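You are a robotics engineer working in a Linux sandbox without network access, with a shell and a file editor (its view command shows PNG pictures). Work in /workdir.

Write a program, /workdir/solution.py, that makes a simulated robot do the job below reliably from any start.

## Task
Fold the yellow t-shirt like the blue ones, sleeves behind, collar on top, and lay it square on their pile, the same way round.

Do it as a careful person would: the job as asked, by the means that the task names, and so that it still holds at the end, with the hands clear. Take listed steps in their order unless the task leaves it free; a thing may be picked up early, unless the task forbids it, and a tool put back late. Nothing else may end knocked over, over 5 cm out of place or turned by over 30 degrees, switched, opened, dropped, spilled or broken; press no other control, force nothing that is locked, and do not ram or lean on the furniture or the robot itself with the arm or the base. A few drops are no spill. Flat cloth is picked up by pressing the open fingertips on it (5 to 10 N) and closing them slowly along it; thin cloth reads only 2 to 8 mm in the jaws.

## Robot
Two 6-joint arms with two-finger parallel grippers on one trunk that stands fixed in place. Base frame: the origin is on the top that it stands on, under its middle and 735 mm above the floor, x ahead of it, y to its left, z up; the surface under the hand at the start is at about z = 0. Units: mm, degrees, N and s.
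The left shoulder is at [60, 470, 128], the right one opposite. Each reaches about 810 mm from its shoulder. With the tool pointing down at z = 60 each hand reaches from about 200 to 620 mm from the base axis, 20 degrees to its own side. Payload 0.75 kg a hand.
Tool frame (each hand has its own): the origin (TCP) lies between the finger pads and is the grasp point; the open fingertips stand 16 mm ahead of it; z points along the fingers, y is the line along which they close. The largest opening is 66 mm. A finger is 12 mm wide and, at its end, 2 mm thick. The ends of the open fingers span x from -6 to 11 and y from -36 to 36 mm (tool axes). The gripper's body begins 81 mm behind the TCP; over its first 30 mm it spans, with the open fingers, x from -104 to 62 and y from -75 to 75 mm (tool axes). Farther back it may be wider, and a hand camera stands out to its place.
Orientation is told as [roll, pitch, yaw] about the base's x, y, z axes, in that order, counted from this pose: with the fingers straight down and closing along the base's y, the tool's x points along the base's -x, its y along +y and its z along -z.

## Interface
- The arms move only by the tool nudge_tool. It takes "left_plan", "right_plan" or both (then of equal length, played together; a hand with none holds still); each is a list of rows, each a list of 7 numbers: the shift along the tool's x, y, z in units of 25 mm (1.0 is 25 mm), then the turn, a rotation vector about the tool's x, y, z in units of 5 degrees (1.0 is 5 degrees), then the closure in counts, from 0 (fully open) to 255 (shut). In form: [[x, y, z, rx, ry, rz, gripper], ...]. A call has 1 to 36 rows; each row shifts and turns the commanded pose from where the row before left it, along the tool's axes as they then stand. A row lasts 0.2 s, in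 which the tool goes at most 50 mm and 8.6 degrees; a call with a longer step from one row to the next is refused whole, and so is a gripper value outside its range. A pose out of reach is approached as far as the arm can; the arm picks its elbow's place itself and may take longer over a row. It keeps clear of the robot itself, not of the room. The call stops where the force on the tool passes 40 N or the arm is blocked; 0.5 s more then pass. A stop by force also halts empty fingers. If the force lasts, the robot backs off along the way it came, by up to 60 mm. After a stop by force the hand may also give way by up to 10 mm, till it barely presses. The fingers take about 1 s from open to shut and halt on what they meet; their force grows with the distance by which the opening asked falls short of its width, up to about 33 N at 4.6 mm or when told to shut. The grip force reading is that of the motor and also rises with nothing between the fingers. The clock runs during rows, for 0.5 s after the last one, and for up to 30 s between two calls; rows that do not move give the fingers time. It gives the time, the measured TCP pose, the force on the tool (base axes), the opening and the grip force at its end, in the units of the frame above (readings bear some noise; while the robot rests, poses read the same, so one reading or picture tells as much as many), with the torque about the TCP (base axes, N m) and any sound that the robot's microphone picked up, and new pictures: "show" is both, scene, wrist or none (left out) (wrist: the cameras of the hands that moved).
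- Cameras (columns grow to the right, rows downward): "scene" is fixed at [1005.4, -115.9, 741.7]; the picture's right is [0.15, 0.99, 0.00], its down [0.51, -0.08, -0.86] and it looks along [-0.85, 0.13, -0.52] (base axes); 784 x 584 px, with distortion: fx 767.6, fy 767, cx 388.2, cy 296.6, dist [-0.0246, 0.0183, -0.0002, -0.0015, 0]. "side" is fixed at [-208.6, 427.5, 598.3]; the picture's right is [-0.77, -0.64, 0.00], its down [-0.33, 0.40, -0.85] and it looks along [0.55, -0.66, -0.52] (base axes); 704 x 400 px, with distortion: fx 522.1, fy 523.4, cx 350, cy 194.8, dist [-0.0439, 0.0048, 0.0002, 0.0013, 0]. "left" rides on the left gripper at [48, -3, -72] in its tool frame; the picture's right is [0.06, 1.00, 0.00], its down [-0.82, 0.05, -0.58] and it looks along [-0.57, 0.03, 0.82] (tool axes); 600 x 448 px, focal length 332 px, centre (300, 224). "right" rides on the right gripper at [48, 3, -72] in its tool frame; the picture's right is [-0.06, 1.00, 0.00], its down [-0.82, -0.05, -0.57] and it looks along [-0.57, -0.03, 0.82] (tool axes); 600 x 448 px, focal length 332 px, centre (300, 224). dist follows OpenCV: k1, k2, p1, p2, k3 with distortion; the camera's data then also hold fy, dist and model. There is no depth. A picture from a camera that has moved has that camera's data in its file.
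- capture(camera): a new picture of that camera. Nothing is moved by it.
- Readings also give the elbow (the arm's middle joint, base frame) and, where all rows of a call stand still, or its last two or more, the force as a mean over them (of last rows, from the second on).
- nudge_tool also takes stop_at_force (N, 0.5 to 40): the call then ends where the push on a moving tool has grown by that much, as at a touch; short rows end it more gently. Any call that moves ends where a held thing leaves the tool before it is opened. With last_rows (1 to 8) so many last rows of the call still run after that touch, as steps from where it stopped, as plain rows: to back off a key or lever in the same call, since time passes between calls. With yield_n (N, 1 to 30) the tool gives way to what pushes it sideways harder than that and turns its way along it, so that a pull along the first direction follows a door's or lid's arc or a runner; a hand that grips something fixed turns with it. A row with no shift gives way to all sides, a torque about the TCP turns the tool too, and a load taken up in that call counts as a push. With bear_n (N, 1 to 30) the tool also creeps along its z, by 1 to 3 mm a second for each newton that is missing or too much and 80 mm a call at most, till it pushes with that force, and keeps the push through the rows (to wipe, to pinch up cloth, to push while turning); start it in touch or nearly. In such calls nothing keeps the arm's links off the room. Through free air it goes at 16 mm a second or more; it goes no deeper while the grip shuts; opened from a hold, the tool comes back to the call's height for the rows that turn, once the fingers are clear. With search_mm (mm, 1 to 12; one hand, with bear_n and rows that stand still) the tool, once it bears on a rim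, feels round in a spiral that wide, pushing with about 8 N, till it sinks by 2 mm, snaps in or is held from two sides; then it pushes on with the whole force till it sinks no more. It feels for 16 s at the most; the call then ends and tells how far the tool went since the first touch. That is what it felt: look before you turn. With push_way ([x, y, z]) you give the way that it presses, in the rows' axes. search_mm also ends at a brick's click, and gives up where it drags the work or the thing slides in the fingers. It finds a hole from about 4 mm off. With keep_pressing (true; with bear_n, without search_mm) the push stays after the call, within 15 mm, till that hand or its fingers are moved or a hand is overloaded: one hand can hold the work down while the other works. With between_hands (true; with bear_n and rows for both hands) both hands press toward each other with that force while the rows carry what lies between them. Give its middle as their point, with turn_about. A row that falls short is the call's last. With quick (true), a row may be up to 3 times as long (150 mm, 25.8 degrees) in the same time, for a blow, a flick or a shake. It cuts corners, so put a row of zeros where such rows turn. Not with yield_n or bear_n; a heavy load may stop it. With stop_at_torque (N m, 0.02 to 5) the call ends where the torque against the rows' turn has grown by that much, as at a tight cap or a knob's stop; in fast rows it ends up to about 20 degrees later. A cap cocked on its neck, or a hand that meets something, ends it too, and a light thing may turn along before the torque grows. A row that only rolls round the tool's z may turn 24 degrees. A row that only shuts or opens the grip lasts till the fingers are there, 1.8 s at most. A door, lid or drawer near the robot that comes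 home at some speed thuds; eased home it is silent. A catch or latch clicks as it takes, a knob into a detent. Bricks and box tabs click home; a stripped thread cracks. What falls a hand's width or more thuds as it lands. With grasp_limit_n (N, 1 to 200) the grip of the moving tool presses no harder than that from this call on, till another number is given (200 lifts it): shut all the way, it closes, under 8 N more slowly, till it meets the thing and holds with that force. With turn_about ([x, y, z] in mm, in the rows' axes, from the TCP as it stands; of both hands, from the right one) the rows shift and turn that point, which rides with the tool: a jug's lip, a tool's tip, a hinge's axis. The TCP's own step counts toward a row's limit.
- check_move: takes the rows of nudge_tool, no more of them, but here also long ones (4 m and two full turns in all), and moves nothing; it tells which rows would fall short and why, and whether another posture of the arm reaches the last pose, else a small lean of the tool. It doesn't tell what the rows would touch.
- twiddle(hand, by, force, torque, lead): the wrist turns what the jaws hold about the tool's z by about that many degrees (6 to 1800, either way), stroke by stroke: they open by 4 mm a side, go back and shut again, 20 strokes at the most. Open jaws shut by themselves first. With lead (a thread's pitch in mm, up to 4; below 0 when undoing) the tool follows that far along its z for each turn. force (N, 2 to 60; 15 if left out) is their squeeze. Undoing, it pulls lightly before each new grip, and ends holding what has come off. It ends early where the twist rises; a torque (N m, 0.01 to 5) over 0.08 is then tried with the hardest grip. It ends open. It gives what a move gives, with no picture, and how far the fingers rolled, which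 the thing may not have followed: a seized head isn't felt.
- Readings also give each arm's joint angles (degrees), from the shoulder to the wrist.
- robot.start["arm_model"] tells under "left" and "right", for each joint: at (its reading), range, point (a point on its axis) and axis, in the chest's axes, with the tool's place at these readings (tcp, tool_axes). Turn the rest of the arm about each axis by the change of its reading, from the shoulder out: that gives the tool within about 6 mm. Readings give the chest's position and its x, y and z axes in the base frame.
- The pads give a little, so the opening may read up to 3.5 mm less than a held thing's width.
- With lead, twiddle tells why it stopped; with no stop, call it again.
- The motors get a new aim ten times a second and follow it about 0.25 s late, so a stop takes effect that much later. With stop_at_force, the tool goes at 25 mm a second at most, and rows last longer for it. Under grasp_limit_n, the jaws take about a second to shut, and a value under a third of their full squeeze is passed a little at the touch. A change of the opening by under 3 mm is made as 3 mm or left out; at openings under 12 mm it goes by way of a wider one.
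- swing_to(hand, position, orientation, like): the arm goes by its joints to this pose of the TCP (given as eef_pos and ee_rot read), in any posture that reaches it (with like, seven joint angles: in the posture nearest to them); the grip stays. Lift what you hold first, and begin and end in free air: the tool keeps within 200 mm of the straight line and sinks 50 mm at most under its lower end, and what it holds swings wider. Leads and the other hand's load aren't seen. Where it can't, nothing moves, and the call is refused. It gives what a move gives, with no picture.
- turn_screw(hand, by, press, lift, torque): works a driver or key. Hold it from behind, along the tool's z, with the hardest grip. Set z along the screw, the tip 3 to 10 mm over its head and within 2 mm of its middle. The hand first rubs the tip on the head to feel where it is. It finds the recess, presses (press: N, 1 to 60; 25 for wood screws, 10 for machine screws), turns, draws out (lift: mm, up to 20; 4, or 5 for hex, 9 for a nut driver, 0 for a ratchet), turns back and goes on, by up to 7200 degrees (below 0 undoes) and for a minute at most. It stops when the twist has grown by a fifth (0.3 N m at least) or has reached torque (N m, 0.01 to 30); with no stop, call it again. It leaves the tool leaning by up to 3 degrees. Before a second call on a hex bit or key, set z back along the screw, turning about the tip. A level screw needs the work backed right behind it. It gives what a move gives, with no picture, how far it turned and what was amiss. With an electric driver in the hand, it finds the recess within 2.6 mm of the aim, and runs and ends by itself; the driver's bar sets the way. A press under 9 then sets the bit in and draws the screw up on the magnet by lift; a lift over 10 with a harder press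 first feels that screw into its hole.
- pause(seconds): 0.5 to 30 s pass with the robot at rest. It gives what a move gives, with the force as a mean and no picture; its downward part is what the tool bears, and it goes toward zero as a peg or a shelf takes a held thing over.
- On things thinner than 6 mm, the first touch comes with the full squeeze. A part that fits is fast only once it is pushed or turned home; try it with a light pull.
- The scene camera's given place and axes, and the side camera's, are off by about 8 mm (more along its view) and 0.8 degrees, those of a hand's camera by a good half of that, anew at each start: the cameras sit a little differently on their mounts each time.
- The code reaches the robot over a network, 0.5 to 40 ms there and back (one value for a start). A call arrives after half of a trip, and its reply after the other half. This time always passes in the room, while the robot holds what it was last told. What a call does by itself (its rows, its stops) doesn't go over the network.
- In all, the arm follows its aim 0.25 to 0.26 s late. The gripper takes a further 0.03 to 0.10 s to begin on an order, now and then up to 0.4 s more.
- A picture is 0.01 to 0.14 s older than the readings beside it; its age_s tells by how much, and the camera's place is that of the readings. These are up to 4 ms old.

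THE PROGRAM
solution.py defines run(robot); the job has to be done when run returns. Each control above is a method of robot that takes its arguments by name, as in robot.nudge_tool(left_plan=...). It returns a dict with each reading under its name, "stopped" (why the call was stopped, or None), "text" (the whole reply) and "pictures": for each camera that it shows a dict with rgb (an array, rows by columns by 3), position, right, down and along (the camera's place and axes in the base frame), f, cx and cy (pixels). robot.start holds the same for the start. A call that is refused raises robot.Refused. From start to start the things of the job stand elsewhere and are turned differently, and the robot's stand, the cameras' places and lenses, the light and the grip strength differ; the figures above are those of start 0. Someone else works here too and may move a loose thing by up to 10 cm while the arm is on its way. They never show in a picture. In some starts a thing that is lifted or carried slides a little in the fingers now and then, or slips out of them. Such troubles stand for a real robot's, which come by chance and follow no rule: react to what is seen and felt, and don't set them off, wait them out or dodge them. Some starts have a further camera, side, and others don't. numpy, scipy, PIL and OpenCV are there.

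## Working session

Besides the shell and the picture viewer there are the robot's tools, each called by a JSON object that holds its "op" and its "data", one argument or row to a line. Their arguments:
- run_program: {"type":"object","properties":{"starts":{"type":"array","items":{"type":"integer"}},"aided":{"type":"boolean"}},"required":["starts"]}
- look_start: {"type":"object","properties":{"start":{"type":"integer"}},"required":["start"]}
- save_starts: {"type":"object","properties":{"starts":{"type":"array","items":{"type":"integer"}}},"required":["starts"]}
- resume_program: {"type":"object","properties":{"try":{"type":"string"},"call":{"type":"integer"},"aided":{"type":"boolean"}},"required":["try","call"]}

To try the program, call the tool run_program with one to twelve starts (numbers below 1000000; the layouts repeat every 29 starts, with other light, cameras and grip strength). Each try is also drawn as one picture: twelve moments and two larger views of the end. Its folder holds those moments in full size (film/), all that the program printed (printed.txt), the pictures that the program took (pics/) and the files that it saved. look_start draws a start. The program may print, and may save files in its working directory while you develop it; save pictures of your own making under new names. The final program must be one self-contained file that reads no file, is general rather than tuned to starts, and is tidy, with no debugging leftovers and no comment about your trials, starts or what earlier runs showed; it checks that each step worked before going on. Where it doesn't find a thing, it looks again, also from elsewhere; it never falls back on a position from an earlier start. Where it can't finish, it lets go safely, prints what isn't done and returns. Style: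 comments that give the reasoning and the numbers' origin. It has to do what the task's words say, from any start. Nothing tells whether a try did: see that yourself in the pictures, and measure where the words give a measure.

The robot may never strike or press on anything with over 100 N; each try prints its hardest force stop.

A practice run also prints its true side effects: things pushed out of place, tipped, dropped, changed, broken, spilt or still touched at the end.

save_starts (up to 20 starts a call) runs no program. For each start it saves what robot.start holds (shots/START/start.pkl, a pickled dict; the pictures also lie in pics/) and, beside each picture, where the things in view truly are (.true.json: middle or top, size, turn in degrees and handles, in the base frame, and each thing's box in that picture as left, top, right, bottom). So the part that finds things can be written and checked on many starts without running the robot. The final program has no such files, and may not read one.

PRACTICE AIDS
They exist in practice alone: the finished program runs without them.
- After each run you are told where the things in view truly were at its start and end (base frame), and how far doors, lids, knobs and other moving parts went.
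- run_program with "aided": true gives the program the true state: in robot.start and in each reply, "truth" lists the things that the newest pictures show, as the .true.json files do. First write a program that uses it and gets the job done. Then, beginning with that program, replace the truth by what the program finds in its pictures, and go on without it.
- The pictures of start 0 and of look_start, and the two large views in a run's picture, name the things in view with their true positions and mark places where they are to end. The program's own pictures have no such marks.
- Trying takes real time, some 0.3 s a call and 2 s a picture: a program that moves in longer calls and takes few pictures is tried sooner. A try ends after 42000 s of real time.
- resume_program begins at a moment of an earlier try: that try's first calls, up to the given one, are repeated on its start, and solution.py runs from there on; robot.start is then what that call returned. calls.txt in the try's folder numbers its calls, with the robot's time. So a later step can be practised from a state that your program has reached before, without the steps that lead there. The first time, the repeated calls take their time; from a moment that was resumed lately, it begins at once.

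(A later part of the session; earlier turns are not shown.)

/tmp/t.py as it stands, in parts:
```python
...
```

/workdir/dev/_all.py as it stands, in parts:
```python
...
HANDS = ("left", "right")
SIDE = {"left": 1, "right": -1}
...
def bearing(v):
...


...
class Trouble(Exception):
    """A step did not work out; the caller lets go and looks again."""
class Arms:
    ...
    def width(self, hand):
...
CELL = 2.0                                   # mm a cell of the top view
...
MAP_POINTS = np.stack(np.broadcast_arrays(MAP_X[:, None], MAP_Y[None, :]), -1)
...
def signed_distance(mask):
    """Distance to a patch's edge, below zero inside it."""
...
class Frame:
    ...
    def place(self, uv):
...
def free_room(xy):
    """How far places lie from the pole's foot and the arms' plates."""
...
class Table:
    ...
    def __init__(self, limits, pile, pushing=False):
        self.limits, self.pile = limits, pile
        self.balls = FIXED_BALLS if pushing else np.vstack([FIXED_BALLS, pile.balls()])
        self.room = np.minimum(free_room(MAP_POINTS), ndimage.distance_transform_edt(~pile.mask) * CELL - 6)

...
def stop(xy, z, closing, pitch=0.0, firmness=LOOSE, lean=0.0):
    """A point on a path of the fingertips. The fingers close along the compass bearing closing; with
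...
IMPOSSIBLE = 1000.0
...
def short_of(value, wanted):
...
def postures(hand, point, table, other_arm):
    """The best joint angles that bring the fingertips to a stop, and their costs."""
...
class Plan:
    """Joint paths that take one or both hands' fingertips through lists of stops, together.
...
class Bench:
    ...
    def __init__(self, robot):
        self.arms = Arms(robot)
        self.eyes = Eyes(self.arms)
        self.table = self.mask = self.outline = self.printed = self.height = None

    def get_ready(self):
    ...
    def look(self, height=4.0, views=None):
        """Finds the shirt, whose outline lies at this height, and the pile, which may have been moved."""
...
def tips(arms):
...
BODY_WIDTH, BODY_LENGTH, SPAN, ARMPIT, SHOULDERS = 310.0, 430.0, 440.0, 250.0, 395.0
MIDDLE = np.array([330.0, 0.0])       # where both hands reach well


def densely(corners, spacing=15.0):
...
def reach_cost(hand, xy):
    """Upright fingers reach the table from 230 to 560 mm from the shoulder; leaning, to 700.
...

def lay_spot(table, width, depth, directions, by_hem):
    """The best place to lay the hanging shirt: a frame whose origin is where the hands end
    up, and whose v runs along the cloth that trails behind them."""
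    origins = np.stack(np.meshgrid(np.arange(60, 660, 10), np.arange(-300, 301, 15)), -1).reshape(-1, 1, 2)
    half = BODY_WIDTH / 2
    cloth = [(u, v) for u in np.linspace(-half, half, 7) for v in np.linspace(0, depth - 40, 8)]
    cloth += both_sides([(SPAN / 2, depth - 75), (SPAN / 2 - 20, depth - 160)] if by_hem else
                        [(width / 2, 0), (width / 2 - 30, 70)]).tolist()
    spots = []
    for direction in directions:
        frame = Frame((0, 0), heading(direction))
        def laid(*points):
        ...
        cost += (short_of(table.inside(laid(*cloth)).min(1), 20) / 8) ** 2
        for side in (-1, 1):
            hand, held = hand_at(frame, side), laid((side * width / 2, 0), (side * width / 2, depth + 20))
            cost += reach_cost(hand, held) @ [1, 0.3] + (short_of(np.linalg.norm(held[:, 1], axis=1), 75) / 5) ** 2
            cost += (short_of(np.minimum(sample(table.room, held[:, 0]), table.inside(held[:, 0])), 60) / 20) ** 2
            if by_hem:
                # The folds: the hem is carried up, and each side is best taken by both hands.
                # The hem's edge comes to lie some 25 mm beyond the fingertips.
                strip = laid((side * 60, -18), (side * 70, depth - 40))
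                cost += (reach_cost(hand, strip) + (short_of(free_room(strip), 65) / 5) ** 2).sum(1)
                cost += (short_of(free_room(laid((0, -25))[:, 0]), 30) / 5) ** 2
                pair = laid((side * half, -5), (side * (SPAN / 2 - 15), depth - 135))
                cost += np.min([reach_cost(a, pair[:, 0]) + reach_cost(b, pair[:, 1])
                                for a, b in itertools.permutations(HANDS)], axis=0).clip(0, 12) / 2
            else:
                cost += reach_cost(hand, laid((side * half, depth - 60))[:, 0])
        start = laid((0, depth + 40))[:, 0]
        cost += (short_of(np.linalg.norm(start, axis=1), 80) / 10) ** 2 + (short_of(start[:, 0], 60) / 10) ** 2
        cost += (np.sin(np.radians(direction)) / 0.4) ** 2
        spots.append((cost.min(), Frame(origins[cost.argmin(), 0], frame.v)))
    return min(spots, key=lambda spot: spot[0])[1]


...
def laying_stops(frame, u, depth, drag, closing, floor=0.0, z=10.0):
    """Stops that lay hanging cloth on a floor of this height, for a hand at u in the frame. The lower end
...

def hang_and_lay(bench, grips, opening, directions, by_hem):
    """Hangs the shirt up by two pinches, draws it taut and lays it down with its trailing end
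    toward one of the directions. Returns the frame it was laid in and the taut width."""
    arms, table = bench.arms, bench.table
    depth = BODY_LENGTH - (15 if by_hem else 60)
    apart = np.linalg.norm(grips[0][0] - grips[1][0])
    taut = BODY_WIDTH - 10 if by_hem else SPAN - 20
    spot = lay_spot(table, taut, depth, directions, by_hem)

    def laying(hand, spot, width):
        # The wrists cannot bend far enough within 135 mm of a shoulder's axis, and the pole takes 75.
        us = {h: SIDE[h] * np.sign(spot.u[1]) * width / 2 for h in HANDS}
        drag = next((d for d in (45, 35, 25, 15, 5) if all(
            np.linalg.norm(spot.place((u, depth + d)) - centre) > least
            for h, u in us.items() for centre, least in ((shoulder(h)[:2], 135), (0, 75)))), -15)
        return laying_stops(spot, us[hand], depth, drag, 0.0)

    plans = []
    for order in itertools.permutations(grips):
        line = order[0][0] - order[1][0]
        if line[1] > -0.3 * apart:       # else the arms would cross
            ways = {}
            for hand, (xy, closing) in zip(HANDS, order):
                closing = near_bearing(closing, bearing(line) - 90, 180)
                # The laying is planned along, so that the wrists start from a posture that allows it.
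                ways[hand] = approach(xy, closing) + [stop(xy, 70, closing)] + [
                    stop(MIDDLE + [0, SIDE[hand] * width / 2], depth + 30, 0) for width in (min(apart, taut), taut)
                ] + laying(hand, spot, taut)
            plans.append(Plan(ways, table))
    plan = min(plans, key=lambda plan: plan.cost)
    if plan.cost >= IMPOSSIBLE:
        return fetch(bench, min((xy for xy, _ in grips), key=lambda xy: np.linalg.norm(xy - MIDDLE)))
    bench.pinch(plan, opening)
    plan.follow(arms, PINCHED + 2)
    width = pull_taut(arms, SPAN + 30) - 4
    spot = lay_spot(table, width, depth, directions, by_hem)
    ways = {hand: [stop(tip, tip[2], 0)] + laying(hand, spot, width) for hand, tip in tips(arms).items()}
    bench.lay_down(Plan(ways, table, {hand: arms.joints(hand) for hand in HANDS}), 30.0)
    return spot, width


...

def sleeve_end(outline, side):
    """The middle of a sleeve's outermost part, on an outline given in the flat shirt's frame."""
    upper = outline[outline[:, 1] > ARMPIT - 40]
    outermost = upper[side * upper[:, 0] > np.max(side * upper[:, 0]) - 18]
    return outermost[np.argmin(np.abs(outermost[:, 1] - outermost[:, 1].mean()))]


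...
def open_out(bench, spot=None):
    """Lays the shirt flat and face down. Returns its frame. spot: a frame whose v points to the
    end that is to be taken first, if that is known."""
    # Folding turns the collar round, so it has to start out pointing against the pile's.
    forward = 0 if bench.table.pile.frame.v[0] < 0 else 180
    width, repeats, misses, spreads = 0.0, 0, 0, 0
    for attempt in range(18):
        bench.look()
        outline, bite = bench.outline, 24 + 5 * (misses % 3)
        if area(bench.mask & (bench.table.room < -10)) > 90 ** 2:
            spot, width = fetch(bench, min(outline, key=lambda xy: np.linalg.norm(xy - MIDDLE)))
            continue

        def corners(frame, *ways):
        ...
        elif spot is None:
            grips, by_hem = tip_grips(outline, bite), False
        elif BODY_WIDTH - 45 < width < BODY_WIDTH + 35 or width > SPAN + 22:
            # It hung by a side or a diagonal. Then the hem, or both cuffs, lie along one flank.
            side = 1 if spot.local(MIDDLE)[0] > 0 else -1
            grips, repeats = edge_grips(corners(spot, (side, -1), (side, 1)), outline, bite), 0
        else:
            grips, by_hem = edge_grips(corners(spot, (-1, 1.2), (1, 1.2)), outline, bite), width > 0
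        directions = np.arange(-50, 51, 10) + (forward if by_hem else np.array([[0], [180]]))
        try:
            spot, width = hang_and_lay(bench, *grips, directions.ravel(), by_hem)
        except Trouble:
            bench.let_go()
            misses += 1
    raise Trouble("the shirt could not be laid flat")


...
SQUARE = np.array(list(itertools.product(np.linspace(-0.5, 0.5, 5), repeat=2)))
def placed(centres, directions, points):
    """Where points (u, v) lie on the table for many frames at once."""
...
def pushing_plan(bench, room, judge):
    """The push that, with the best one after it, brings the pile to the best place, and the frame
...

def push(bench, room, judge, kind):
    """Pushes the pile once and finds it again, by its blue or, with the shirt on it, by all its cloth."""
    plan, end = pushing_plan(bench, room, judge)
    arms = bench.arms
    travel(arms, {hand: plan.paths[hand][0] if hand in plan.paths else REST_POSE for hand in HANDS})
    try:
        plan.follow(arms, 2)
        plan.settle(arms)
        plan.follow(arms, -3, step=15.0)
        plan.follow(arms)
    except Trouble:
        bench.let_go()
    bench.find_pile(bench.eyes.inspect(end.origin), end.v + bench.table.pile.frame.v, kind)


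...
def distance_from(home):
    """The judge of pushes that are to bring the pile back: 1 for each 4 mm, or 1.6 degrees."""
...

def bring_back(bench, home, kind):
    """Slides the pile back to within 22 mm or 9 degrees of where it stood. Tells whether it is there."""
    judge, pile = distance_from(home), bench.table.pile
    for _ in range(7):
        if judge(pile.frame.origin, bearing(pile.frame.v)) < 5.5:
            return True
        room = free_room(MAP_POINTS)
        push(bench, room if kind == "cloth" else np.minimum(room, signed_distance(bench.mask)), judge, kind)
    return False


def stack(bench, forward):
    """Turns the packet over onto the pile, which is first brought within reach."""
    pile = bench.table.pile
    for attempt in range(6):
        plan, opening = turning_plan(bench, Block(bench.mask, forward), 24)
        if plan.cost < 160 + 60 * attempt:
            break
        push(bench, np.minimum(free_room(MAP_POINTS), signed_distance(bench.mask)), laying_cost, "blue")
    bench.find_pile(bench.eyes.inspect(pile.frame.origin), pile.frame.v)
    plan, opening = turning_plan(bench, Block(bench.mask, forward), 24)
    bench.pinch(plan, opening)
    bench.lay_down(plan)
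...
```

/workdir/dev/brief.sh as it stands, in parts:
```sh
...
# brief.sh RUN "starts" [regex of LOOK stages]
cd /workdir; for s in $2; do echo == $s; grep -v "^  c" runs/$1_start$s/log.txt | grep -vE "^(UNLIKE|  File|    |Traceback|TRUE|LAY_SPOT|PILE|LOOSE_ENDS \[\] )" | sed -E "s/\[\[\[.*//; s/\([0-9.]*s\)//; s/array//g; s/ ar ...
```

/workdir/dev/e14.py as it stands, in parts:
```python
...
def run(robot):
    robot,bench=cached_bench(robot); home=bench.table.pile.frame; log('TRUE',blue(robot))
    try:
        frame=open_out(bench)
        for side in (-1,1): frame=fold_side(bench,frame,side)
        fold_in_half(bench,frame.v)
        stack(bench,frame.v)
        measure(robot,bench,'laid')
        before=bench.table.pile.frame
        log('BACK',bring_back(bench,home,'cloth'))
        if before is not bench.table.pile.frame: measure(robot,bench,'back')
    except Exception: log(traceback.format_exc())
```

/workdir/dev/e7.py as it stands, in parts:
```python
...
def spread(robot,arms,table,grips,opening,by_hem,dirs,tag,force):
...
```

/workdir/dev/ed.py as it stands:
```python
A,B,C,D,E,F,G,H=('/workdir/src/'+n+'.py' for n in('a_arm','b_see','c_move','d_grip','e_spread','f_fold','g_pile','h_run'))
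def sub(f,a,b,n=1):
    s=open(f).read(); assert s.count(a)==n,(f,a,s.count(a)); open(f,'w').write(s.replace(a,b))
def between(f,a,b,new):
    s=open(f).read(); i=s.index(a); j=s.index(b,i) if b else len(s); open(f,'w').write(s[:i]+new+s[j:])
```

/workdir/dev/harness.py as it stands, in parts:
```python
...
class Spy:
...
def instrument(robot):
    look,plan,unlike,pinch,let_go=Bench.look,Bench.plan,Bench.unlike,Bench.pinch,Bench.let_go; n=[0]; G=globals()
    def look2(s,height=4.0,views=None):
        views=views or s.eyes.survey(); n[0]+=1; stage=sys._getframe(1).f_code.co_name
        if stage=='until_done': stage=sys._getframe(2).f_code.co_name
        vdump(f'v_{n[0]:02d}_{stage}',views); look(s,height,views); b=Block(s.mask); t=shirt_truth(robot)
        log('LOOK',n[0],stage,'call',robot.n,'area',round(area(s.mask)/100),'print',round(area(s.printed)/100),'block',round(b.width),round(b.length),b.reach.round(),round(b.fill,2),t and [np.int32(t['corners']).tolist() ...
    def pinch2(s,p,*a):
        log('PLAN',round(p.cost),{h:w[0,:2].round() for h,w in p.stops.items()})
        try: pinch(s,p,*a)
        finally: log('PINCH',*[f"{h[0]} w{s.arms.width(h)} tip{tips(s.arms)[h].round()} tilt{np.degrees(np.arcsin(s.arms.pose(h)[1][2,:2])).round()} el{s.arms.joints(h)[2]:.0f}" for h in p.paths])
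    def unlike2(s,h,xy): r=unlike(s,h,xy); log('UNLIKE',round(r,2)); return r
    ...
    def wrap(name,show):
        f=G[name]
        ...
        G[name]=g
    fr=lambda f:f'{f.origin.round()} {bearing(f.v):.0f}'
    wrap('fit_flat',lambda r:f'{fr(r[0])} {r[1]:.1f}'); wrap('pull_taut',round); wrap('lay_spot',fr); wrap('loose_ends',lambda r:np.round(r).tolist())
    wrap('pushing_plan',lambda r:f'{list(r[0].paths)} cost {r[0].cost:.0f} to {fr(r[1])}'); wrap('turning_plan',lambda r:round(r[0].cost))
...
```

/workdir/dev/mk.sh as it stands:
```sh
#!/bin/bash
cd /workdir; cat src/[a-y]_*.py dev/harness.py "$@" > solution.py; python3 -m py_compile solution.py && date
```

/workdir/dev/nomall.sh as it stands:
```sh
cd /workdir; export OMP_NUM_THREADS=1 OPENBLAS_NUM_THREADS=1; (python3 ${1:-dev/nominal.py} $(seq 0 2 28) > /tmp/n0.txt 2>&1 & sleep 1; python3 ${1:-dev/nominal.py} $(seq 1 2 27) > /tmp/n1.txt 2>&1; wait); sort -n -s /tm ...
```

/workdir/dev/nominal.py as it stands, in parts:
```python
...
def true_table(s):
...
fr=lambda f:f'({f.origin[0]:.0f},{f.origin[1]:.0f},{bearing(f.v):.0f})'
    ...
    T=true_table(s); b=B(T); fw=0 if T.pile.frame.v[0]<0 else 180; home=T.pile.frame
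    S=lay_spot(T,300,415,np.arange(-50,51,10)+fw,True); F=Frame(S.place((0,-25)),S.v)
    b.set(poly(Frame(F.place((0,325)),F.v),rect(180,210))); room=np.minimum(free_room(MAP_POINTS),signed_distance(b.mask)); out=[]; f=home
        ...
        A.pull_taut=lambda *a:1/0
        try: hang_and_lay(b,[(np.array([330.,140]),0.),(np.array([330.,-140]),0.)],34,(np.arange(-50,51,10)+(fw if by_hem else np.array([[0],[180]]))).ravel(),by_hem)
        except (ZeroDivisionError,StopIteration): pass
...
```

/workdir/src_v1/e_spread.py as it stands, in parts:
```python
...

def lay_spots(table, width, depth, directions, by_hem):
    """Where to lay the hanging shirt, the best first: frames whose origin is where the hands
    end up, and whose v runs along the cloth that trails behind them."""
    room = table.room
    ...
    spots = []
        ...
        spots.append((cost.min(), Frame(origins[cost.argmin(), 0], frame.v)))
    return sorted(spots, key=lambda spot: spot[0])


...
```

```bash
cd /workdir && python3 - <<'EOF'
import sys; sys.path.insert(0,'dev')
from ed import *
between(E,"    def laying(hand, spot, width):","    plans = []","""    def laying(spot, width):
        # The cloth is drawn along as far as both hands can begin ahead of it.
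        for drag in (45, 35, 25, 15, 5, -10, -25):
            ways = {hand: laying_stops(spot, SIDE[hand] * np.sign(spot.u[1]) * width / 2, depth, drag, 0.0) for hand in HANDS}
            if all(postures(hand, way[0], table, np.zeros((0, 4)))[1].min() < 20 for hand, way in ways.items()):
                break
        return ways

""")
sub(E,"    plans = []\n","    plans, lay = [], laying(spot, taut)\n")
sub(E,"] + laying(hand, spot, taut)","] + lay[hand]")
sub(E,"""    ways = {hand: [stop(tip, tip[2], 0)] + laying(hand, spot, width) for hand, tip in tips(arms).items()}
""","""    lay = laying(spot, width)
    ways = {hand: [stop(tip, tip[2], 0)] + lay[hand] for hand, tip in tips(arms).items()}
""")
sub(E,"""                strip = laid((side * 60, -18), (side * 70, depth - 40))
                cost += (reach_cost(hand, strip) + (short_of(free_room(strip), 65) / 5) ** 2).sum(1)
""","""                strip = laid((side * 50, -18), (side * 50, depth - 35))
                cost += (reach_cost(hand, strip) + (short_of(free_room(strip), [60, 90]) / 5) ** 2).sum(1)
""")
EOF
time bash dev/nomall.sh | cut -d'|' -f1 | paste - - 
```

```text
 0 lay (510,15,170) lr60 lr41 rl1 lr80 l5 lr108 	 1 lay (110,0,0) lr63 lr41 lr1 rl116 lr116 lr107 
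 2 lay (110,-165,10) l7 lr54 lr1 rl149 r5 rl198 	 3 lay (500,90,180) lr59 lr68 rl16 lr108 l4 rl113 
 4 lay (110,0,0) lr63 lr41 lr1 rl116 lr116 lr137 	 5 lay (110,-15,0) lr64 lr41 lr1 rl96 lr120 lr149 
 6 lay (120,-30,0) lr66 lr41 lr10 rl82 lr139 lr140 	 7 lay (530,75,170) lr75 lr65 rl15 lr99 l4 rl95 
 8 lay (130,-90,10) lr120 lr50 lr2 rl60 rl215 lr144 	 9 lay (540,30,160) lr84 lr41 rl11 lr74 l3 rl117 
10 lay (520,30,170) lr63 lr42 rl43 lr113 l4 rl98 	11 lay (110,0,0) lr63 lr41 lr1 rl116 lr116 lr139 
12 lay (110,0,0) lr63 lr41 lr1 rl116 lr116 lr142 	13 lay (530,45,170) lr64 lr41 rl7 lr90 l4 rl93 
14 lay (540,60,170) lr76 lr37 rl11 lr89 l4 rl110 	15 lay (110,0,0) lr63 lr41 lr1 rl116 lr116 lr107 
16 lay (530,75,170) lr75 lr65 rl12 lr89 l4 rl95 	17 lay (520,30,170) lr61 lr35 rl4 lr84 l4 rl98 
18 lay (120,-60,0) lr84 lr56 lr1 rl60 lr200 lr149 	19 lay (110,0,0) lr63 lr41 lr1 rl116 lr116 lr139 
20 lay (110,0,0) lr63 lr38 lr3 rl118 lr116 lr143 	21 lay (510,15,170) lr61 lr36 rl1 lr80 l5 lr108 
22 lay (110,-90,0) l7 l7 lr1 rl67 lr230 lr171 	23 lay (110,0,0) lr63 lr41 lr1 rl116 lr116 lr142 
24 lay (530,45,170) lr66 lr38 rl12 lr82 l4 rl94 	25 lay (110,-15,0) lr64 lr34 lr3 rl98 lr120 lr149 
26 lay (530,45,150) lr104 lr79 rl5 lr80 l3 rl126 	27 lay (120,-60,0) rl121 rl82 lr1 rl58 lr200 lr146 
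28 lay (530,60,170) lr71 lr35 rl1 lr74 l4 rl94 	
real	2m47.220s
user	5m21.643s
sys	0m0.778s
```

```bash
cd /workdir && python3 - <<'EOF'
import sys; sys.path.insert(0,'dev')
from ed import *
sub(E,'''def lay_spot(table, width, depth, directions, by_hem):
    """The best place to lay the hanging shirt: a frame whose origin is where the hands end
    up, and whose v runs along the cloth that trails behind them."""''','''def lay_spots(table, width, depth, directions, by_hem):
    """Places to lay the hanging shirt, best first: frames whose origin is where the hands end
    up, and whose v runs along the cloth that trails behind them."""''')
sub(E,"    return min(spots, key=lambda spot: spot[0])[1]\n","    return [frame for _, frame in sorted(spots, key=lambda spot: spot[0])]\n")
between(E,"def hang_and_lay","    for order in itertools.permutations(grips)",'''def laying(table, width, depth, directions, by_hem):
    """The best spot at which both hands can lay the hanging shirt, and their stops."""
    for spot in lay_spots(table, width, depth, directions, by_hem)[:6]:
        # The cloth is drawn along as far as both hands can begin ahead of it.
        for drag in (45, 35, 25, 15, 5, -10, -25):
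            ways = {hand: laying_stops(spot, SIDE[hand] * np.sign(spot.u[1]) * width / 2, depth, drag, 0.0) for hand in HANDS}
            if all(postures(hand, way[0], table, np.zeros((0, 4)))[1].min() < 20 for hand, way in ways.items()):
                break
        if Plan(ways, table).cost < IMPOSSIBLE:
            return spot, ways
    raise Trouble("there is no room to lay the shirt")


def hang_and_lay(bench, grips, opening, directions, by_hem):
    """Hangs the shirt up by two pinches, draws it taut and lays it down with its trailing end
    toward one of the directions. Returns the frame it was laid in and the taut width."""
    arms, table = bench.arms, bench.table
    depth = BODY_LENGTH - (15 if by_hem else 60)
    apart = np.linalg.norm(grips[0][0] - grips[1][0])
    taut = BODY_WIDTH - 10 if by_hem else SPAN - 20
    plans, (_, lay) = [], laying(table, taut, depth, directions, by_hem)
''')
sub(E,"""    spot = lay_spot(table, width, depth, directions, by_hem)
    lay = laying(spot, width)
""","""    spot, lay = laying(table, width, depth, directions, by_hem)
""")
s=open('dev/harness.py').read().replace("wrap('lay_spot',fr)","wrap('laying',lambda r:f'{fr(r[0])} from {r[1][\"left\"][0][:2].round()}')"); open('dev/harness.py','w').write(s)
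s=open('dev/nominal.py').read().replace("S=lay_spot(T,300,415,np.arange(-50,51,10)+fw,True)","S=laying(T,300,415,np.arange(-50,51,10)+fw,True)[0]").replace("np.array([330.,140])","F.place((-140,250))").replace("np.array([330.,-140])","F.place((140,250))"); open('dev/nominal.py','w').write(s)
s=open('dev/brief.sh').read().replace("LAY_SPOT","LAYING"); open('dev/brief.sh','w').write(s)
EOF
python3 dev/nominal.py 2 22 & bash dev/mk.sh dev/e14.py && timeout 550 python3 /tmp/t.py 1 | head -0; wait; grep -v "^  c" /tmp/000_start1/log.txt | cut -c1-140 | sed -n '2,32p' | grep -v UNLIKE; tail -3 /tmp/000_start1/log.txt
```

```text
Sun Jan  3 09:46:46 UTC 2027
 2 lay (110,105,-10) lr146 lr52 lr1 l10 rl134 rl3262 | (175,125,180) p1069 >r1> (174,175,-177) p60 | >l16>
22 lay (110,-90,0) lr89 lr42 lr1 rl67 lr230 lr171 | (253,188,154) p61 |
TRUE []
LOOK 1 open_out call 0 area 284 print 67 block 157 178 [ 91.  97.  88. 126.] 0.71 None
FIT_FLAT [190. 235.] -60 109.5 (0.1s)
LAYING [150. -15.] 0 from [565. 195.] (1.4s)
PLAN 47 {'left': array([274., 162.]), 'right': array([364., -35.])}
PINCH r w3.0 tip[364. -35.   3.] tilt[ 0. -0.] el66 l w3.0 tip[274. 162.   3.] tilt[-15.  -0.] el125
PULL_TAUT 216 (0.0s)
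LAYING [90.  0.] 0 from [505. 106.] (2.0s)
LOOK 2 open_out call 11 area 947 print 42 block 261 321 [149. 246. 134. 217.] 0.72 None
FIT_FLAT [247. 190.] -113 29.9 (0.1s)
LAYING [110.   0.] 0 from [570. 150.] (1.7s)
PLAN 63 {'left': array([327., 145.]), 'right': array([ 309., -124.])}
PINCH l w3.0 tip[327. 145.   3.] tilt[ 0. -0.] el101 r w3.0 tip[ 309. -124.    3.] tilt[-0. -0.] el99
PULL_TAUT 270 (0.0s)
LAYING [110.   0.] 0 from [570. 133.] (1.7s)
LOOK 3 open_out call 22 area 1300 print 0 block 307 413 [177. 210. 183. 226.] 0.83 None
FIT_FLAT [77. 29.] -3 5.4 (0.1s)
PLAN 1 {'left': array([401., 173.]), 'right': array([ 391., -164.])}
PINCH l w3.0 tip[401. 173.   3.] tilt[0. 0.] el92 r w3.0 tip[ 391. -164.    3.] tilt[ 0. -0.] el93
PULL_TAUT 337 (0.0s)
LOOK 4 open_out call 33 area 1042 print 0 block 242 421 [124. 214. 158. 223.] 0.85 None
FIT_FLAT [489. -52.] 172 19.2 (0.1s)
LAYING [510.  60.] 180 from [ 50. 210.] (0.8s)
PLAN 62 {'left': array([474.,  77.]), 'right': array([ 426., -155.])}
  File "<string>", line 1229, in open_out
M.Trouble: the shirt could not be laid flat
tail: write error: Broken pipe
```

```bash
cd /workdir && python3 - <<'EOF'
import sys; sys.path.insert(0,'dev')
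from ed import *
sub(B,"ndimage.distance_transform_edt(~pile.mask) * CELL - 6)","signed_distance(pile.mask) - 6)")
EOF
grep -n "def laying\|def spread_sleeves\|def lay_spots" src/*.py; python3 dev/nominal.py 2 26 9; bash dev/mk.sh dev/e14.py
```

```text
src/e_spread.py:59:def lay_spots(table, width, depth, directions, by_hem):
src/e_spread.py:103:def laying_stops(frame, u, depth, drag, closing, floor=0.0, z=10.0):
src/e_spread.py:132:def laying(table, width, depth, directions, by_hem):
src/e_spread.py:195:def spread_sleeves(bench, frame, bite):
src/g_pile.py:87:def laying_cost(centres, directions):
 2 lay (160,-285,40) lr123 lr52 lr1030 r1025 r17 lr244 | (175,125,180) p1073 >l1> (225,122,174) p49 | >l1>
26 lay (530,45,150) lr105 lr80 rl5 lr80 l3 rl126 | (179,-118,1) p1126 >r3> (214,-116,7) p98 | >r1>
 9 lay (540,30,160) lr84 lr41 rl11 lr74 l3 rl117 | (161,-188,-22) p78 |
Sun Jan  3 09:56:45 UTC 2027
```

View /workdir/shots/2/pics/000_scene.png

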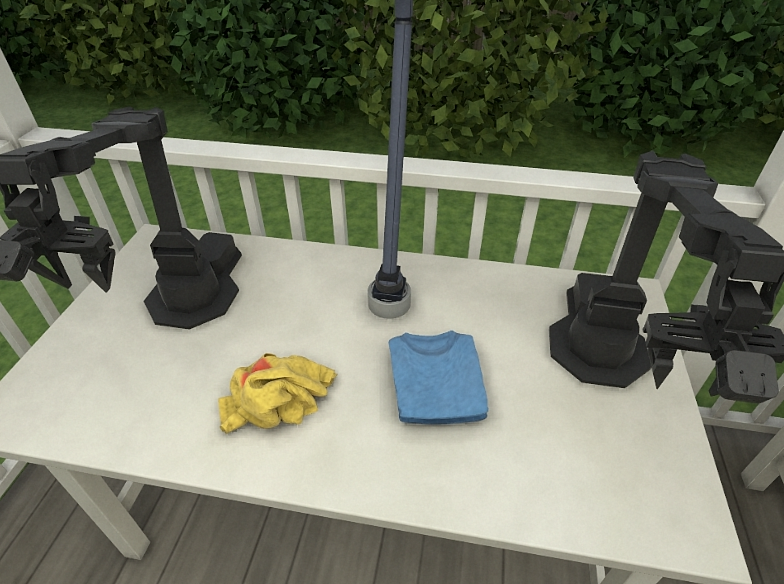

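```bash
cd /workdir && python3 - <<'EOF'
import sys; sys.path.insert(0,'dev')
from ed import *
sub(E,'''"""Places to lay the hanging shirt, best first: frames whose''','''"""Places to lay the hanging shirt, with their costs, best first: frames whose''')
sub(E,"    return [frame for _, frame in sorted(spots, key=lambda spot: spot[0])]\n","    return sorted(spots, key=lambda spot: spot[0])\n")
sub(E,"    for spot in lay_spots(","    for _, spot in lay_spots(")
EOF
cat > /tmp/h.py <<'EOF'
import sys; sys.path.insert(0,'/workdir/dev')
from nominal import *
for s in range(29):
    T=true_table(s); fw=0 if T.pile.frame.v[0]<0 else 180
    c,S=lay_spots(T,300,415,np.arange(-50,51,10)+fw,True)[0]; print(f'{s}:{c:.0f}{fr(S)}',end='  ')
EOF
python3 /tmp/h.py
```

```text
0:13(510,15,170)  1:4(110,0,0)  2:38(110,-165,10)  3:25(500,90,180)  4:4(110,0,0)  5:7(110,-15,0)  6:9(120,-30,0)  7:25(530,75,170)  8:10(130,-90,10)  9:21(540,30,160)  10:16(520,30,170)  11:4(110,0,0)  12:5(110,0,0)  13:17(530,45,170)  14:23(540,60,170)  15:4(110,0,0)  16:24(530,75,170)  17:15(520,30,170)  18:14(120,-60,0)  19:4(110,0,0)  20:4(110,0,0)  21:13(510,15,170)  22:18(110,-90,0)  23:4(110,0,0)  24:17(530,45,170)  25:7(110,-15,0)  26:28(530,45,150)  27:14(120,-60,0)  28:20(530,60,170)  
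```

```bash
cd /workdir && python3 - <<'EOF'
import sys; sys.path.insert(0,'dev')
from ed import *
sub(D,"self.table = self.mask = self.outline = self.printed = self.height = None","""self.table = self.mask = self.outline = self.printed = self.height = None
        self.home = None        # where the pile stood before it was first pushed""")
between(G,"def push(bench","    arms = bench.arms",'''def push(bench, judge, loaded=False):
    """Pushes the pile once and finds it again. loaded: the shirt lies on it."""
    room = free_room(MAP_POINTS) if loaded else np.minimum(free_room(MAP_POINTS), signed_distance(bench.mask))
    plan, end = pushing_plan(bench, room, judge)
    bench.home = bench.home or bench.table.pile.frame
''')
sub(G,"end.v + bench.table.pile.frame.v, kind)",'end.v + bench.table.pile.frame.v, "cloth" if loaded else "blue")')
between(G,"def bring_back","def stack",'''def bring_back(bench, loaded):
    """Slides the pile back to within 20 mm or 8 degrees of where it stood; after a few pushes, 30 mm
    or 12 degrees will do. Tells whether it is there."""
    pile = bench.table.pile
    for near in (5, 5, 5, 6, 7.5, 7.5, 7.5):
        if not bench.home or distance_from(bench.home)(pile.frame.origin, bearing(pile.frame.v)) < near:
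            return True
        push(bench, distance_from(bench.home), loaded)
    return False


def make_room(bench):
    """Slides the pile aside if it stands where the shirt has to be spread."""
    pile = bench.table.pile

    def in_the_way(centres, directions):
        return short_of(np.abs(placed(centres, directions, SQUARE * [pile.width, pile.length])[..., 1]).min(-1), 160) / 6

    for _ in range(2):
        # Beyond this cost, a hand misses a sleeve or a corner of the hem.
        if lay_spots(bench.table, BODY_WIDTH - 10, BODY_LENGTH - 15, SLANTS + against(pile), True)[0][0] > 30:
            bench.look(10.0)
            push(bench, in_the_way)


''')
sub(G,'push(bench, np.minimum(free_room(MAP_POINTS), signed_distance(bench.mask)), laying_cost, "blue")','push(bench, laying_cost)')
sub(E,"""    # Folding turns the collar round, so it has to start out pointing against the pile's.
    forward = 0 if bench.table.pile.frame.v[0] < 0 else 180
""","""    forward = against(bench.table.pile)
""")
sub(E,"np.arange(-50, 51, 10) + (forward","SLANTS + (forward")
sub(E,"def sleeve_end",'''def against(pile):
    """Turning the packet over turns its collar round, so it has to start out pointing against the pile's."""
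    return 0 if pile.frame.v[0] < 0 else 180


def sleeve_end''')
sub(E,"# where both hands reach well\n","# where both hands reach well\nSLANTS = np.arange(-50, 51, 10)       # degrees from the x axis at which the shirt may be laid\n")
sub('dev/e14.py',"        frame=open_out(bench)","        make_room(bench)\n        frame=open_out(bench)")
sub('dev/e14.py',"bring_back(bench,home,'cloth')","bring_back(bench,True)")
EOF
bash dev/mk.sh dev/e14.py && timeout 550 python3 /tmp/t.py 0 | tail -4
```

```text
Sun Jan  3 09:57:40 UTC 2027
  File "<string>", line 1587, in run
  File "<string>", line 1235, in open_out
M.Trouble: the shirt could not be laid flat
```

{"op": "run_program", "data": {
  "starts": [0,2,3,4,6,10,11,13,15,19,20,22],
  "aided": true
}}

```text
start 0: the program ran to its end; ended at 608 s after 343 calls; force stops 0; side effects: none; picture: runs/023_start0/film.png
truly, at the start (base frame, mm): yellow t-shirt middle [210.0, -41.0, 31.0], its own corners (two of the hem, then the upper outer ends) [[180.0, -57.0, 8.0], [206.0, -60.0, 1.0], [280.0, -119.0, 1.0], [169.0, 54.0, 2.0]], the middle of its top edge [251.0, -18.0, 2.0], 21% lying open; folded blue t-shirt middle [271.0, -322.0, 31.0], turned -55.0 degrees; folded blue t-shirt middle [274.0, -322.0, 10.0], turned -56.0 degrees
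truly, at the end (base frame, mm): yellow t-shirt middle [249.0, -329.0, 54.0], its own corners (two of the hem, then the upper outer ends) [[278.0, -236.0, 46.0], [382.0, -373.0, 29.0], [302.0, -298.0, 46.0], [249.0, -296.0, 54.0]], the middle of its top edge [342.0, -269.0, 43.0], 29% lying open; folded blue t-shirt middle [274.0, -316.0, 31.0], turned -56.0 degrees; folded blue t-shirt middle [274.0, -309.0, 10.0], turned -57.0 degrees

start 2: the program ran to its end; ended at 635 s after 380 calls; force stops 2, the hardest at 55 N; side effects: none; picture: runs/023_start2/film.png
truly, at the start (base frame, mm): yellow t-shirt middle [301.0, -171.0, 31.0], its own corners (two of the hem, then the upper outer ends) [[333.0, -159.0, 8.0], [307.0, -152.0, 1.0], [242.0, -85.0, 1.0], [329.0, -270.0, 2.0]], the middle of its top edge [258.0, -188.0, 2.0], 21% lying open
truly, at the end (base frame, mm): yellow t-shirt middle [232.0, 149.0, 54.0], its own corners (two of the hem, then the upper outer ends) [[172.0, 19.0, 51.0], [126.0, 215.0, 34.0], [168.0, 175.0, 56.0], [223.0, 146.0, 60.0]], the middle of its top edge [117.0, 141.0, 43.0], 31% lying open; folded blue t-shirt middle [220.0, 127.0, 31.0], turned 99.0 degrees; folded blue t-shirt middle [217.0, 137.0, 10.0], turned 98.0 degrees

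start 3: the program ran to its end; ended at 568 s after 324 calls; force stops 0; side effects: none; picture: runs/023_start3/film.png
truly, at the start (base frame, mm): yellow t-shirt middle [149.0, 183.0, 31.0], its own corners (two of the hem, then the upper outer ends) [[120.0, 166.0, 8.0], [146.0, 164.0, 1.0], [221.0, 107.0, 1.0], [106.0, 277.0, 2.0]], the middle of its top edge [190.0, 207.0, 2.0], 22% lying open; folded blue t-shirt middle [167.0, -238.0, 31.0], turned -70.0 degrees; folded blue t-shirt middle [170.0, -239.0, 10.0], turned -71.0 degrees
truly, at the end (base frame, mm): yellow t-shirt middle [154.0, -259.0, 58.0], its own corners (two of the hem, then the upper outer ends) [[230.0, -179.0, 50.0], [254.0, -284.0, 45.0], [186.0, -238.0, 65.0], [191.0, -223.0, 55.0]], the middle of its top edge [270.0, -248.0, 43.0], 26% lying open; folded blue t-shirt middle [169.0, -249.0, 31.0], turned -76.0 degrees; folded blue t-shirt middle [169.0, -243.0, 10.0], turned -74.0 degrees

start 4: the program ran to its end; ended at 858 s after 433 calls; force stops 0; side effects: none; picture: runs/023_start4/film.png
truly, at the start (base frame, mm): yellow t-shirt middle [321.0, 76.0, 31.0], its own corners (two of the hem, then the upper outer ends) [[354.0, 82.0, 8.0], [330.0, 93.0, 1.0], [280.0, 172.0, 1.0], [328.0, -27.0, 2.0]], the middle of its top edge [274.0, 68.0, 2.0], 22% lying open; folded blue t-shirt middle [321.0, 482.0, 31.0], turned 55.0 degrees; folded blue t-shirt middle [320.0, 485.0, 10.0], turned 54.0 degrees
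truly, at the end (base frame, mm): yellow t-shirt middle [438.0, 135.0, 11.0], its own corners (two of the hem, then the upper outer ends) [[400.0, 294.0, 3.0], [229.0, 113.0, 2.0], [486.0, -38.0, 7.0], [375.0, 263.0, 20.0]], the middle of its top edge [523.0, 127.0, -20.0], 53% lying open; folded blue t-shirt middle [321.0, 482.0, 31.0], turned 55.0 degrees; folded blue t-shirt middle [320.0, 485.0, 10.0], turned 54.0 degrees

start 6: the program ran to its end; ended at 407 s after 219 calls; force stops 0; side effects: none; picture: runs/023_start6/film.png
truly, at the start (base frame, mm): yellow t-shirt middle [280.0, 38.0, 31.0], its own corners (two of the hem, then the upper outer ends) [[310.0, 54.0, 8.0], [284.0, 57.0, 1.0], [211.0, 116.0, 1.0], [319.0, -57.0, 2.0]], the middle of its top edge [239.0, 16.0, 2.0], 22% lying open; folded blue t-shirt middle [416.0, 303.0, 31.0], turned 93.0 degrees; folded blue t-shirt middle [413.0, 305.0, 10.0], turned 92.0 degrees
truly, at the end (base frame, mm): yellow t-shirt middle [437.0, 298.0, 58.0], its own corners (two of the hem, then the upper outer ends) [[368.0, 244.0, 45.0], [379.0, 366.0, 50.0], [369.0, 277.0, 50.0], [375.0, 310.0, 43.0]], the middle of its top edge [313.0, 300.0, 43.0], 28% lying open; folded blue t-shirt middle [421.0, 302.0, 31.0], turned 90.0 degrees; folded blue t-shirt middle [417.0, 295.0, 10.0], turned 90.0 degrees

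start 10: the program ran to its end; ended at 915 s after 460 calls; force stops 0; side effects: none; picture: runs/023_start10/film.png
truly, at the start (base frame, mm): yellow t-shirt middle [216.0, 73.0, 31.0], its own corners (two of the hem, then the upper outer ends) [[192.0, 50.0, 8.0], [218.0, 54.0, 1.0], [305.0, 18.0, 1.0], [151.0, 153.0, 2.0]], the middle of its top edge [249.0, 106.0, 2.0], 22% lying open; folded blue t-shirt middle [249.0, -233.0, 31.0], turned -102.0 degrees; folded blue t-shirt middle [251.0, -236.0, 10.0], turned -103.0 degrees
truly, at the end (base frame, mm): yellow t-shirt middle [350.0, 29.0, 6.0], its own corners (two of the hem, then the upper outer ends) [[558.0, 183.0, 7.0], [264.0, 259.0, 2.0], [116.0, 32.0, 8.0], [457.0, -155.0, 23.0]], the middle of its top edge [279.0, -122.0, 2.0], 84% lying open; folded blue t-shirt middle [248.0, -264.0, 31.0], turned -98.0 degrees; folded blue t-shirt middle [249.0, -255.0, 10.0], turned -100.0 degrees

start 11: the program ran to its end; ended at 705 s after 376 calls; force stops 0; side effects: none; picture: runs/023_start11/film.png
truly, at the start (base frame, mm): yellow t-shirt middle [291.0, -48.0, 31.0], its own corners (two of the hem, then the upper outer ends) [[321.0, -32.0, 8.0], [294.0, -29.0, 1.0], [221.0, 29.0, 1.0], [332.0, -142.0, 2.0]], the middle of its top edge [250.0, -71.0, 2.0], 21% lying open; folded blue t-shirt middle [286.0, 370.0, 31.0], turned 113.0 degrees; folded blue t-shirt middle [283.0, 371.0, 10.0], turned 112.0 degrees
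truly, at the end (base frame, mm): yellow t-shirt middle [326.0, 370.0, 59.0], its own corners (two of the hem, then the upper outer ends) [[253.0, 300.0, 45.0], [254.0, 385.0, 46.0], [300.0, 396.0, 66.0], [304.0, 348.0, 62.0]], the middle of its top edge [217.0, 322.0, 43.0], 26% lying open; folded blue t-shirt middle [313.0, 363.0, 31.0], turned 108.0 degrees; folded blue t-shirt middle [312.0, 365.0, 10.0], turned 108.0 degrees

start 13: the program ran to its end; ended at 675 s after 384 calls; force stops 3, the hardest at 47 N; side effects: none; picture: runs/023_start13/film.png
truly, at the start (base frame, mm): yellow t-shirt middle [131.0, 150.0, 31.0], its own corners (two of the hem, then the upper outer ends) [[98.0, 147.0, 8.0], [121.0, 134.0, 1.0], [167.0, 52.0, 1.0], [130.0, 254.0, 2.0]], the middle of its top edge [178.0, 156.0, 2.0], 21% lying open; folded blue t-shirt middle [152.0, -234.0, 31.0], turned -66.0 degrees; folded blue t-shirt middle [156.0, -235.0, 10.0], turned -67.0 degrees
truly, at the end (base frame, mm): yellow t-shirt middle [127.0, -243.0, 56.0], its own corners (two of the hem, then the upper outer ends) [[195.0, -115.0, 11.0], [205.0, -310.0, 43.0], [166.0, -237.0, 58.0], [152.0, -271.0, 50.0]], the middle of its top edge [248.0, -249.0, 43.0], 30% lying open; folded blue t-shirt middle [143.0, -239.0, 31.0], turned -91.0 degrees; folded blue t-shirt middle [155.0, -238.0, 10.0], turned -76.0 degrees

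start 15: the program ran to its end; ended at 249 s after 127 calls; force stops 1, the hardest at 40 N; side effects: none; picture: runs/023_start15/film.png
truly, at the start (base frame, mm): yellow t-shirt middle [273.0, 66.0, 31.0], its own corners (two of the hem, then the upper outer ends) [[303.0, 82.0, 8.0], [277.0, 85.0, 1.0], [204.0, 144.0, 1.0], [313.0, -29.0, 2.0]], the middle of its top edge [232.0, 44.0, 2.0], 21% lying open; folded blue t-shirt middle [394.0, 415.0, 31.0], turned 119.0 degrees; folded blue t-shirt middle [391.0, 416.0, 10.0], turned 118.0 degrees
truly, at the end (base frame, mm): yellow t-shirt middle [278.0, -25.0, 6.0], its own corners (two of the hem, then the upper outer ends) [[394.0, -227.0, 2.0], [103.0, -204.0, 10.0], [69.0, 55.0, 5.0], [519.0, 23.0, 1.0]], the middle of its top edge [302.0, 162.0, 2.0], 86% lying open

start 19: the program ran to its end; ended at 591 s after 321 calls; force stops 0; side effects: none; picture: runs/023_start19/film.png
truly, at the start (base frame, mm): yellow t-shirt middle [313.0, 55.0, 31.0], its own corners (two of the hem, then the upper outer ends) [[343.0, 70.0, 8.0], [317.0, 74.0, 1.0], [245.0, 134.0, 1.0], [352.0, -41.0, 2.0]], the middle of its top edge [272.0, 33.0, 2.0], 22% lying open; folded blue t-shirt middle [380.0, 393.0, 31.0], turned 91.0 degrees; folded blue t-shirt middle [377.0, 396.0, 10.0], turned 90.0 degrees
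truly, at the end (base frame, mm): yellow t-shirt middle [393.0, 384.0, 60.0], its own corners (two of the hem, then the upper outer ends) [[338.0, 326.0, 45.0], [328.0, 415.0, 47.0], [348.0, 394.0, 75.0], [382.0, 372.0, 62.0]], the middle of its top edge [276.0, 386.0, 43.0], 26% lying open; folded blue t-shirt middle [373.0, 377.0, 31.0], turned 93.0 degrees; folded blue t-shirt middle [371.0, 379.0, 10.0], turned 93.0 degrees

start 20: the program ran to its end; ended at 801 s after 433 calls; force stops 0; side effects: child tee is still touched; picture: runs/023_start20/film.png
truly, at the start (base frame, mm): yellow t-shirt middle [257.0, -32.0, 31.0], its own corners (two of the hem, then the upper outer ends) [[291.0, -33.0, 8.0], [269.0, -17.0, 1.0], [231.0, 69.0, 1.0], [248.0, -136.0, 2.0]], the middle of its top edge [210.0, -33.0, 2.0], 22% lying open; folded blue t-shirt middle [303.0, 320.0, 31.0], turned 112.0 degrees; folded blue t-shirt middle [300.0, 321.0, 10.0], turned 110.0 degrees
truly, at the end (base frame, mm): yellow t-shirt middle [273.0, 10.0, 7.0], its own corners (two of the hem, then the upper outer ends) [[77.0, -142.0, 3.0], [371.0, -220.0, 2.0], [463.0, 6.0, 1.0], [110.0, 200.0, 8.0]], the middle of its top edge [331.0, 176.0, 2.0], 85% lying open

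start 22: the program ran to its end; ended at 1066 s after 503 calls; force stops 0; side effects: none; picture: runs/023_start22/film.png
truly, at the start (base frame, mm): yellow t-shirt middle [314.0, -114.0, 31.0], its own corners (two of the hem, then the upper outer ends) [[346.0, -102.0, 8.0], [320.0, -95.0, 1.0], [255.0, -28.0, 1.0], [343.0, -213.0, 2.0]], the middle of its top edge [271.0, -131.0, 2.0], 21% lying open; folded blue t-shirt middle [253.0, 188.0, 31.0], turned 64.0 degrees; folded blue t-shirt middle [252.0, 192.0, 10.0], turned 63.0 degrees
truly, at the end (base frame, mm): yellow t-shirt middle [290.0, -77.0, 6.0], its own corners (two of the hem, then the upper outer ends) [[73.0, -171.0, 7.0], [112.0, 75.0, 22.0], [416.0, 119.0, 7.0], [360.0, -242.0, 1.0]], the middle of its top edge [489.0, -87.0, 2.0], 84% lying open; folded blue t-shirt middle [227.0, 199.0, 31.0], turned 54.0 degrees; folded blue t-shirt middle [235.0, 199.0, 10.0], turned 59.0 degrees
```

```bash
cd /workdir; for s in 0 2 3 4 6 10 11 13 15 19 20 22; do echo -n "$s: "; grep -E "^(LOOK|FIT_FLAT|PULL_TAUT|TROUBLE|PINCH|PUSHING|MEASURE|<run|.*Error|Refused)" runs/023_start$s/log.txt | awk '/^LOOK/{printf " | %s%s", substr($3,1,6)=="open_o"?"":substr($3,6,4) ":", ($9>12?"U":"")} /^FIT/{printf "%d", $(NF-1)} /^PINCH/{printf " %s", (NF>12 && $0 ~ /w.*w/)?"P":"p"} /^PULL/{printf "%s", $2} /^TROUBLE/{printf "!%s", substr($4,1,4)} /^PUSH/{printf " >"} /^MEAS/{printf " M"} /^<run|Error|Refused/{printf " END %s", $0}'; echo; done
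```

```text
0:  | U109 P438 | U29 P300 | 6 P441 | 19 P309 | 5 P417 | 17 P308 | 4 P419 | 18 P322 | 6 P | side:2 p | side:2 p | side:3 P | in_h: > P M > M
2:  | room:U > | U109 P429 | U30 P310 | 3 P432 | 14 P308 | 3 P444 | 15 P311 | 4 P | side:2 P | side:3 p | side:4 P | side:3 p | side:3 P | in_h: P M >!coul M
3:  | U103 P456 | U30 P313 | 4 P391 | 12 P304 | 4 P391 | 10 P312 | 5 P393 | 9 P | side:7 p | side:3 p | side:2 P | in_h: > P M > M
4:  | U113 P419 | U33 P289 | 7 P451 | 21 P378 | 24 P353 | U25 P305 | 24 P434 | 38 P287 | U6 P290 | 20 P!came | 19 P296 | 10 P388 | 16 P290 | 17 P270 | 26 P324 | U16 p | 55 P392 | 74 P286 END <run_path>.Trouble: the shirt could not be laid flat
6:  | U111 P425 | U34 P302 | 7 P | side:3 P | side:3 P | in_h: > P M > M
10:  | U108 P425 | U30 P300 | 10 P448 | 18 P306 | 10 P406 | 15 P310 | 2 P422 | 19 P307 | 4 P413 | 14 P345 | U12 P284 | 17 P237 | 10 P411 | 21 P411 | U37 P310 | 8 P433 | 20 P356 | 21 P363 END <run_path>.Trouble: the shirt could not be laid flat
11:  | U109 P439 | U33 P293 | 8 P400 | 23 P360 | 16 P!came | 15 P319 | 6 P420 | 18 P288 | 3 P382 | 12 P | side:8 P | side:2 P | in_h: > P M > > > > M
13:  | U105 P428 | U30 P300 | 8 P458 | 20 P!coul | 21 P!coul | 20 P!came | 19 P288 | 5 P426 | 15 P311 | 5 P399 | 12 P309 | 3 P413 | 12 P | side:6 p | side:3 p | side:2 P | in_h: P M
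15:  | U110 P433 | U31 P293 | 6 P451 | 21 P379 | 18 P!came END <run_path>.Trouble: an arm was stopped on its way
19:  | U108 P436 | U29 P311 | 5 P445 | 16 P304 | 4 P445 | 11 P310 | 4 P403 | 11 P | side:6 P | side:3 P | in_h: > P M > > > M
20:  | U108 P435 | U31 P309 | 7 P446 | 22 P383 | 23 P377 | U22 P376 | 8 P443 | 15 P322 | 6 P432 | 30 P370 | 27 P379 | U24 P!came | U22 P!came | U20 P381 | 4 P418 | 13 P415 | 36 P374 | U16 P!came END <run_path>.Trouble: the shirt could not be laid flat
22:  | U110 P413 | U36 P287 | 9 P441 | 24 P384 | 27 P373 | U22 P361 | 25 P381 | U29 P359 | 34 P369 | U29 P371 | 52 p | 49 P478 | 28 P332 | 15 P329 | 23 P370 | U16 P303 | U6 P307 | 14 P!came END <run_path>.Trouble: the shirt could not be laid flat
```

```bash
cd /workdir && python3 dev/show.py 265 6 $(for a in 0:03 0:04 0:05 0:06 4:03 4:04 19:03 19:04 19:07 19:08 3:03 3:04 20:03 20:04 11:08 11:09 2:04 2:05; do echo runs/023_start${a%:*}/v_${a#*:}*.pkl:560:5; done); grep -n -A16 -m1 "FIT_FLAT.* [3-7]\.[0-9] " runs/023_start19/log.txt | cut -c1-170 | tail -12;  grep -A26 -m1 "FIT_FLAT.* [3-7]\.[0-9] " runs/023_start19/log.txt | cut -c1-170 | tail -10
```

```text
73-  c73 t=135.7 (+1.4 sim, 2 real) 3  l:[386, 167, 57] F[1, 0, 3] w33.8 r:[411, -201, 52] F[2, 1, 4] w34.1 
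74-  c74 t=136.4 (+0.7 sim, 4 real) 1  l:[383, 167, 36] F[2, -1, 5] w33.8 r:[409, -203, 33] F[1, 1, 4] w34.1 
75-  c75 t=137.1 (+0.7 sim, 7 real) 1  l:[384, 166, 25] F[2, -1, 5] w33.8 r:[410, -201, 20] F[0, 1, 5] w34.1 
76-  c76 t=138.0 (+0.9 sim, 12 real) 2 {'bear_n': 7.0} l:[384, 165, 22] F[2, -1, 9] w33.8 r:[412, -201, 20] F[-2, 0, 10] w33.8 
77-  c77 t=143.6 (+5.6 sim, 76 real) 1 {'bear_n': 7.0} l:[384, 163, 22] F[0, -1, 10] w4.3 r:[411, -199, 20] F[-2, 0, 8] w6.2 
78-PINCH l w4.3 tip[382. 165.  -0.] tilt[0. 1.] el95 r w6.2 tip[ 411. -200.    1.] tilt[ 1. -0.] el96
79-  c78 t=145.0 (+1.4 sim, 18 real) 2  l:[380, 173, 42] F[0, -1, -7] w4.3 r:[405, -210, 39] F[1, 1, -6] w2.5 
80-  c79 t=147.9 (+2.9 sim, 32 real) 12 {'bear_n': 5.0, 'push_way': [-0.01571342372417598, -0.9992435031884113, 0.03557400245426202]} l:[379, 204, 46] F[9, -9, -2] w4.3 
81-  c80 t=150.9 (+3.0 sim, 35 real) 12 {'bear_n': 5.0, 'push_way': [0.02467140341169353, 0.9993300326684749, 0.027033454468902995]} r:[407, -226, 42] F[10, 9, -3] w2.5 
82-  c81 t=153.8 (+2.9 sim, 36 real) 12 {'bear_n': 5.0, 'push_way': [-0.01174212641302985, -0.9996038575982704, 0.025578317809367337]} l:[377, 214, 47] F[10, -11, -2] w4.
83-PULL_TAUT 445 (0.1s)
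84-  c82 t=155.3 (+1.5 sim, 18 real) 4  l:[388, 235, 38] F[6, -6, -1] w4.3 r:[408, -211, 35] F[9, 9, -2] w2.5 
  c83 t=156.0 (+0.7 sim, 10 real) 1  l:[388, 234, 37] F[2, -2, 2] w4.3 r:[408, -211, 34] F[8, 7, -1] w2.5 
  c84 t=156.7 (+0.7 sim, 10 real) 1  l:[386, 232, 36] F[0, 0, 3] w4.3 r:[408, -211, 34] F[5, 5, -2] w2.5 
  c85 t=157.6 (+0.9 sim, 7 real) 1  l:[386, 233, 36] F[0, -1, 2] w22.3 r:[411, -215, 34] F[5, 3, -2] w21.7 
  c86 t=158.8 (+1.2 sim, 4 real) 3  l:[382, 246, 119] F[-1, -1, -6] w22.3 r:[408, -221, 127] F[1, 1, -5] w21.7 
  c87 t=161.1 (+2.3 sim, 1 real) 9  l:[242, 170, 427] F[0, 0, -5] w66.0 r:[236, -164, 421] F[0, 0, -6] w66.0 
  c90 t=162.9 (+1.8 sim, 1 real) 6  l:[339, 280, 393] F[-4, 6, -8] w66.0 r:[340, -280, 386] F[-2, -2, -2] w66.0 
LOOK 4 open_out call 92 area 1279 print 0 block 313 377 [206. 191. 248. 207.] 0.71 [[[131, -143, 9], [425, -214, 3], [435, 234, 8], [106, 156, 9]], [499, 33, 2], 28.0]
FIT_FLAT [83.  8.] 5 16.2 (0.1s)
LAYING [110.   0.] 0 from [570. 150.] (0.5s)
PLAN 65 {'left': array([114., 142.]), 'right': array([ 132., -124.])}
```

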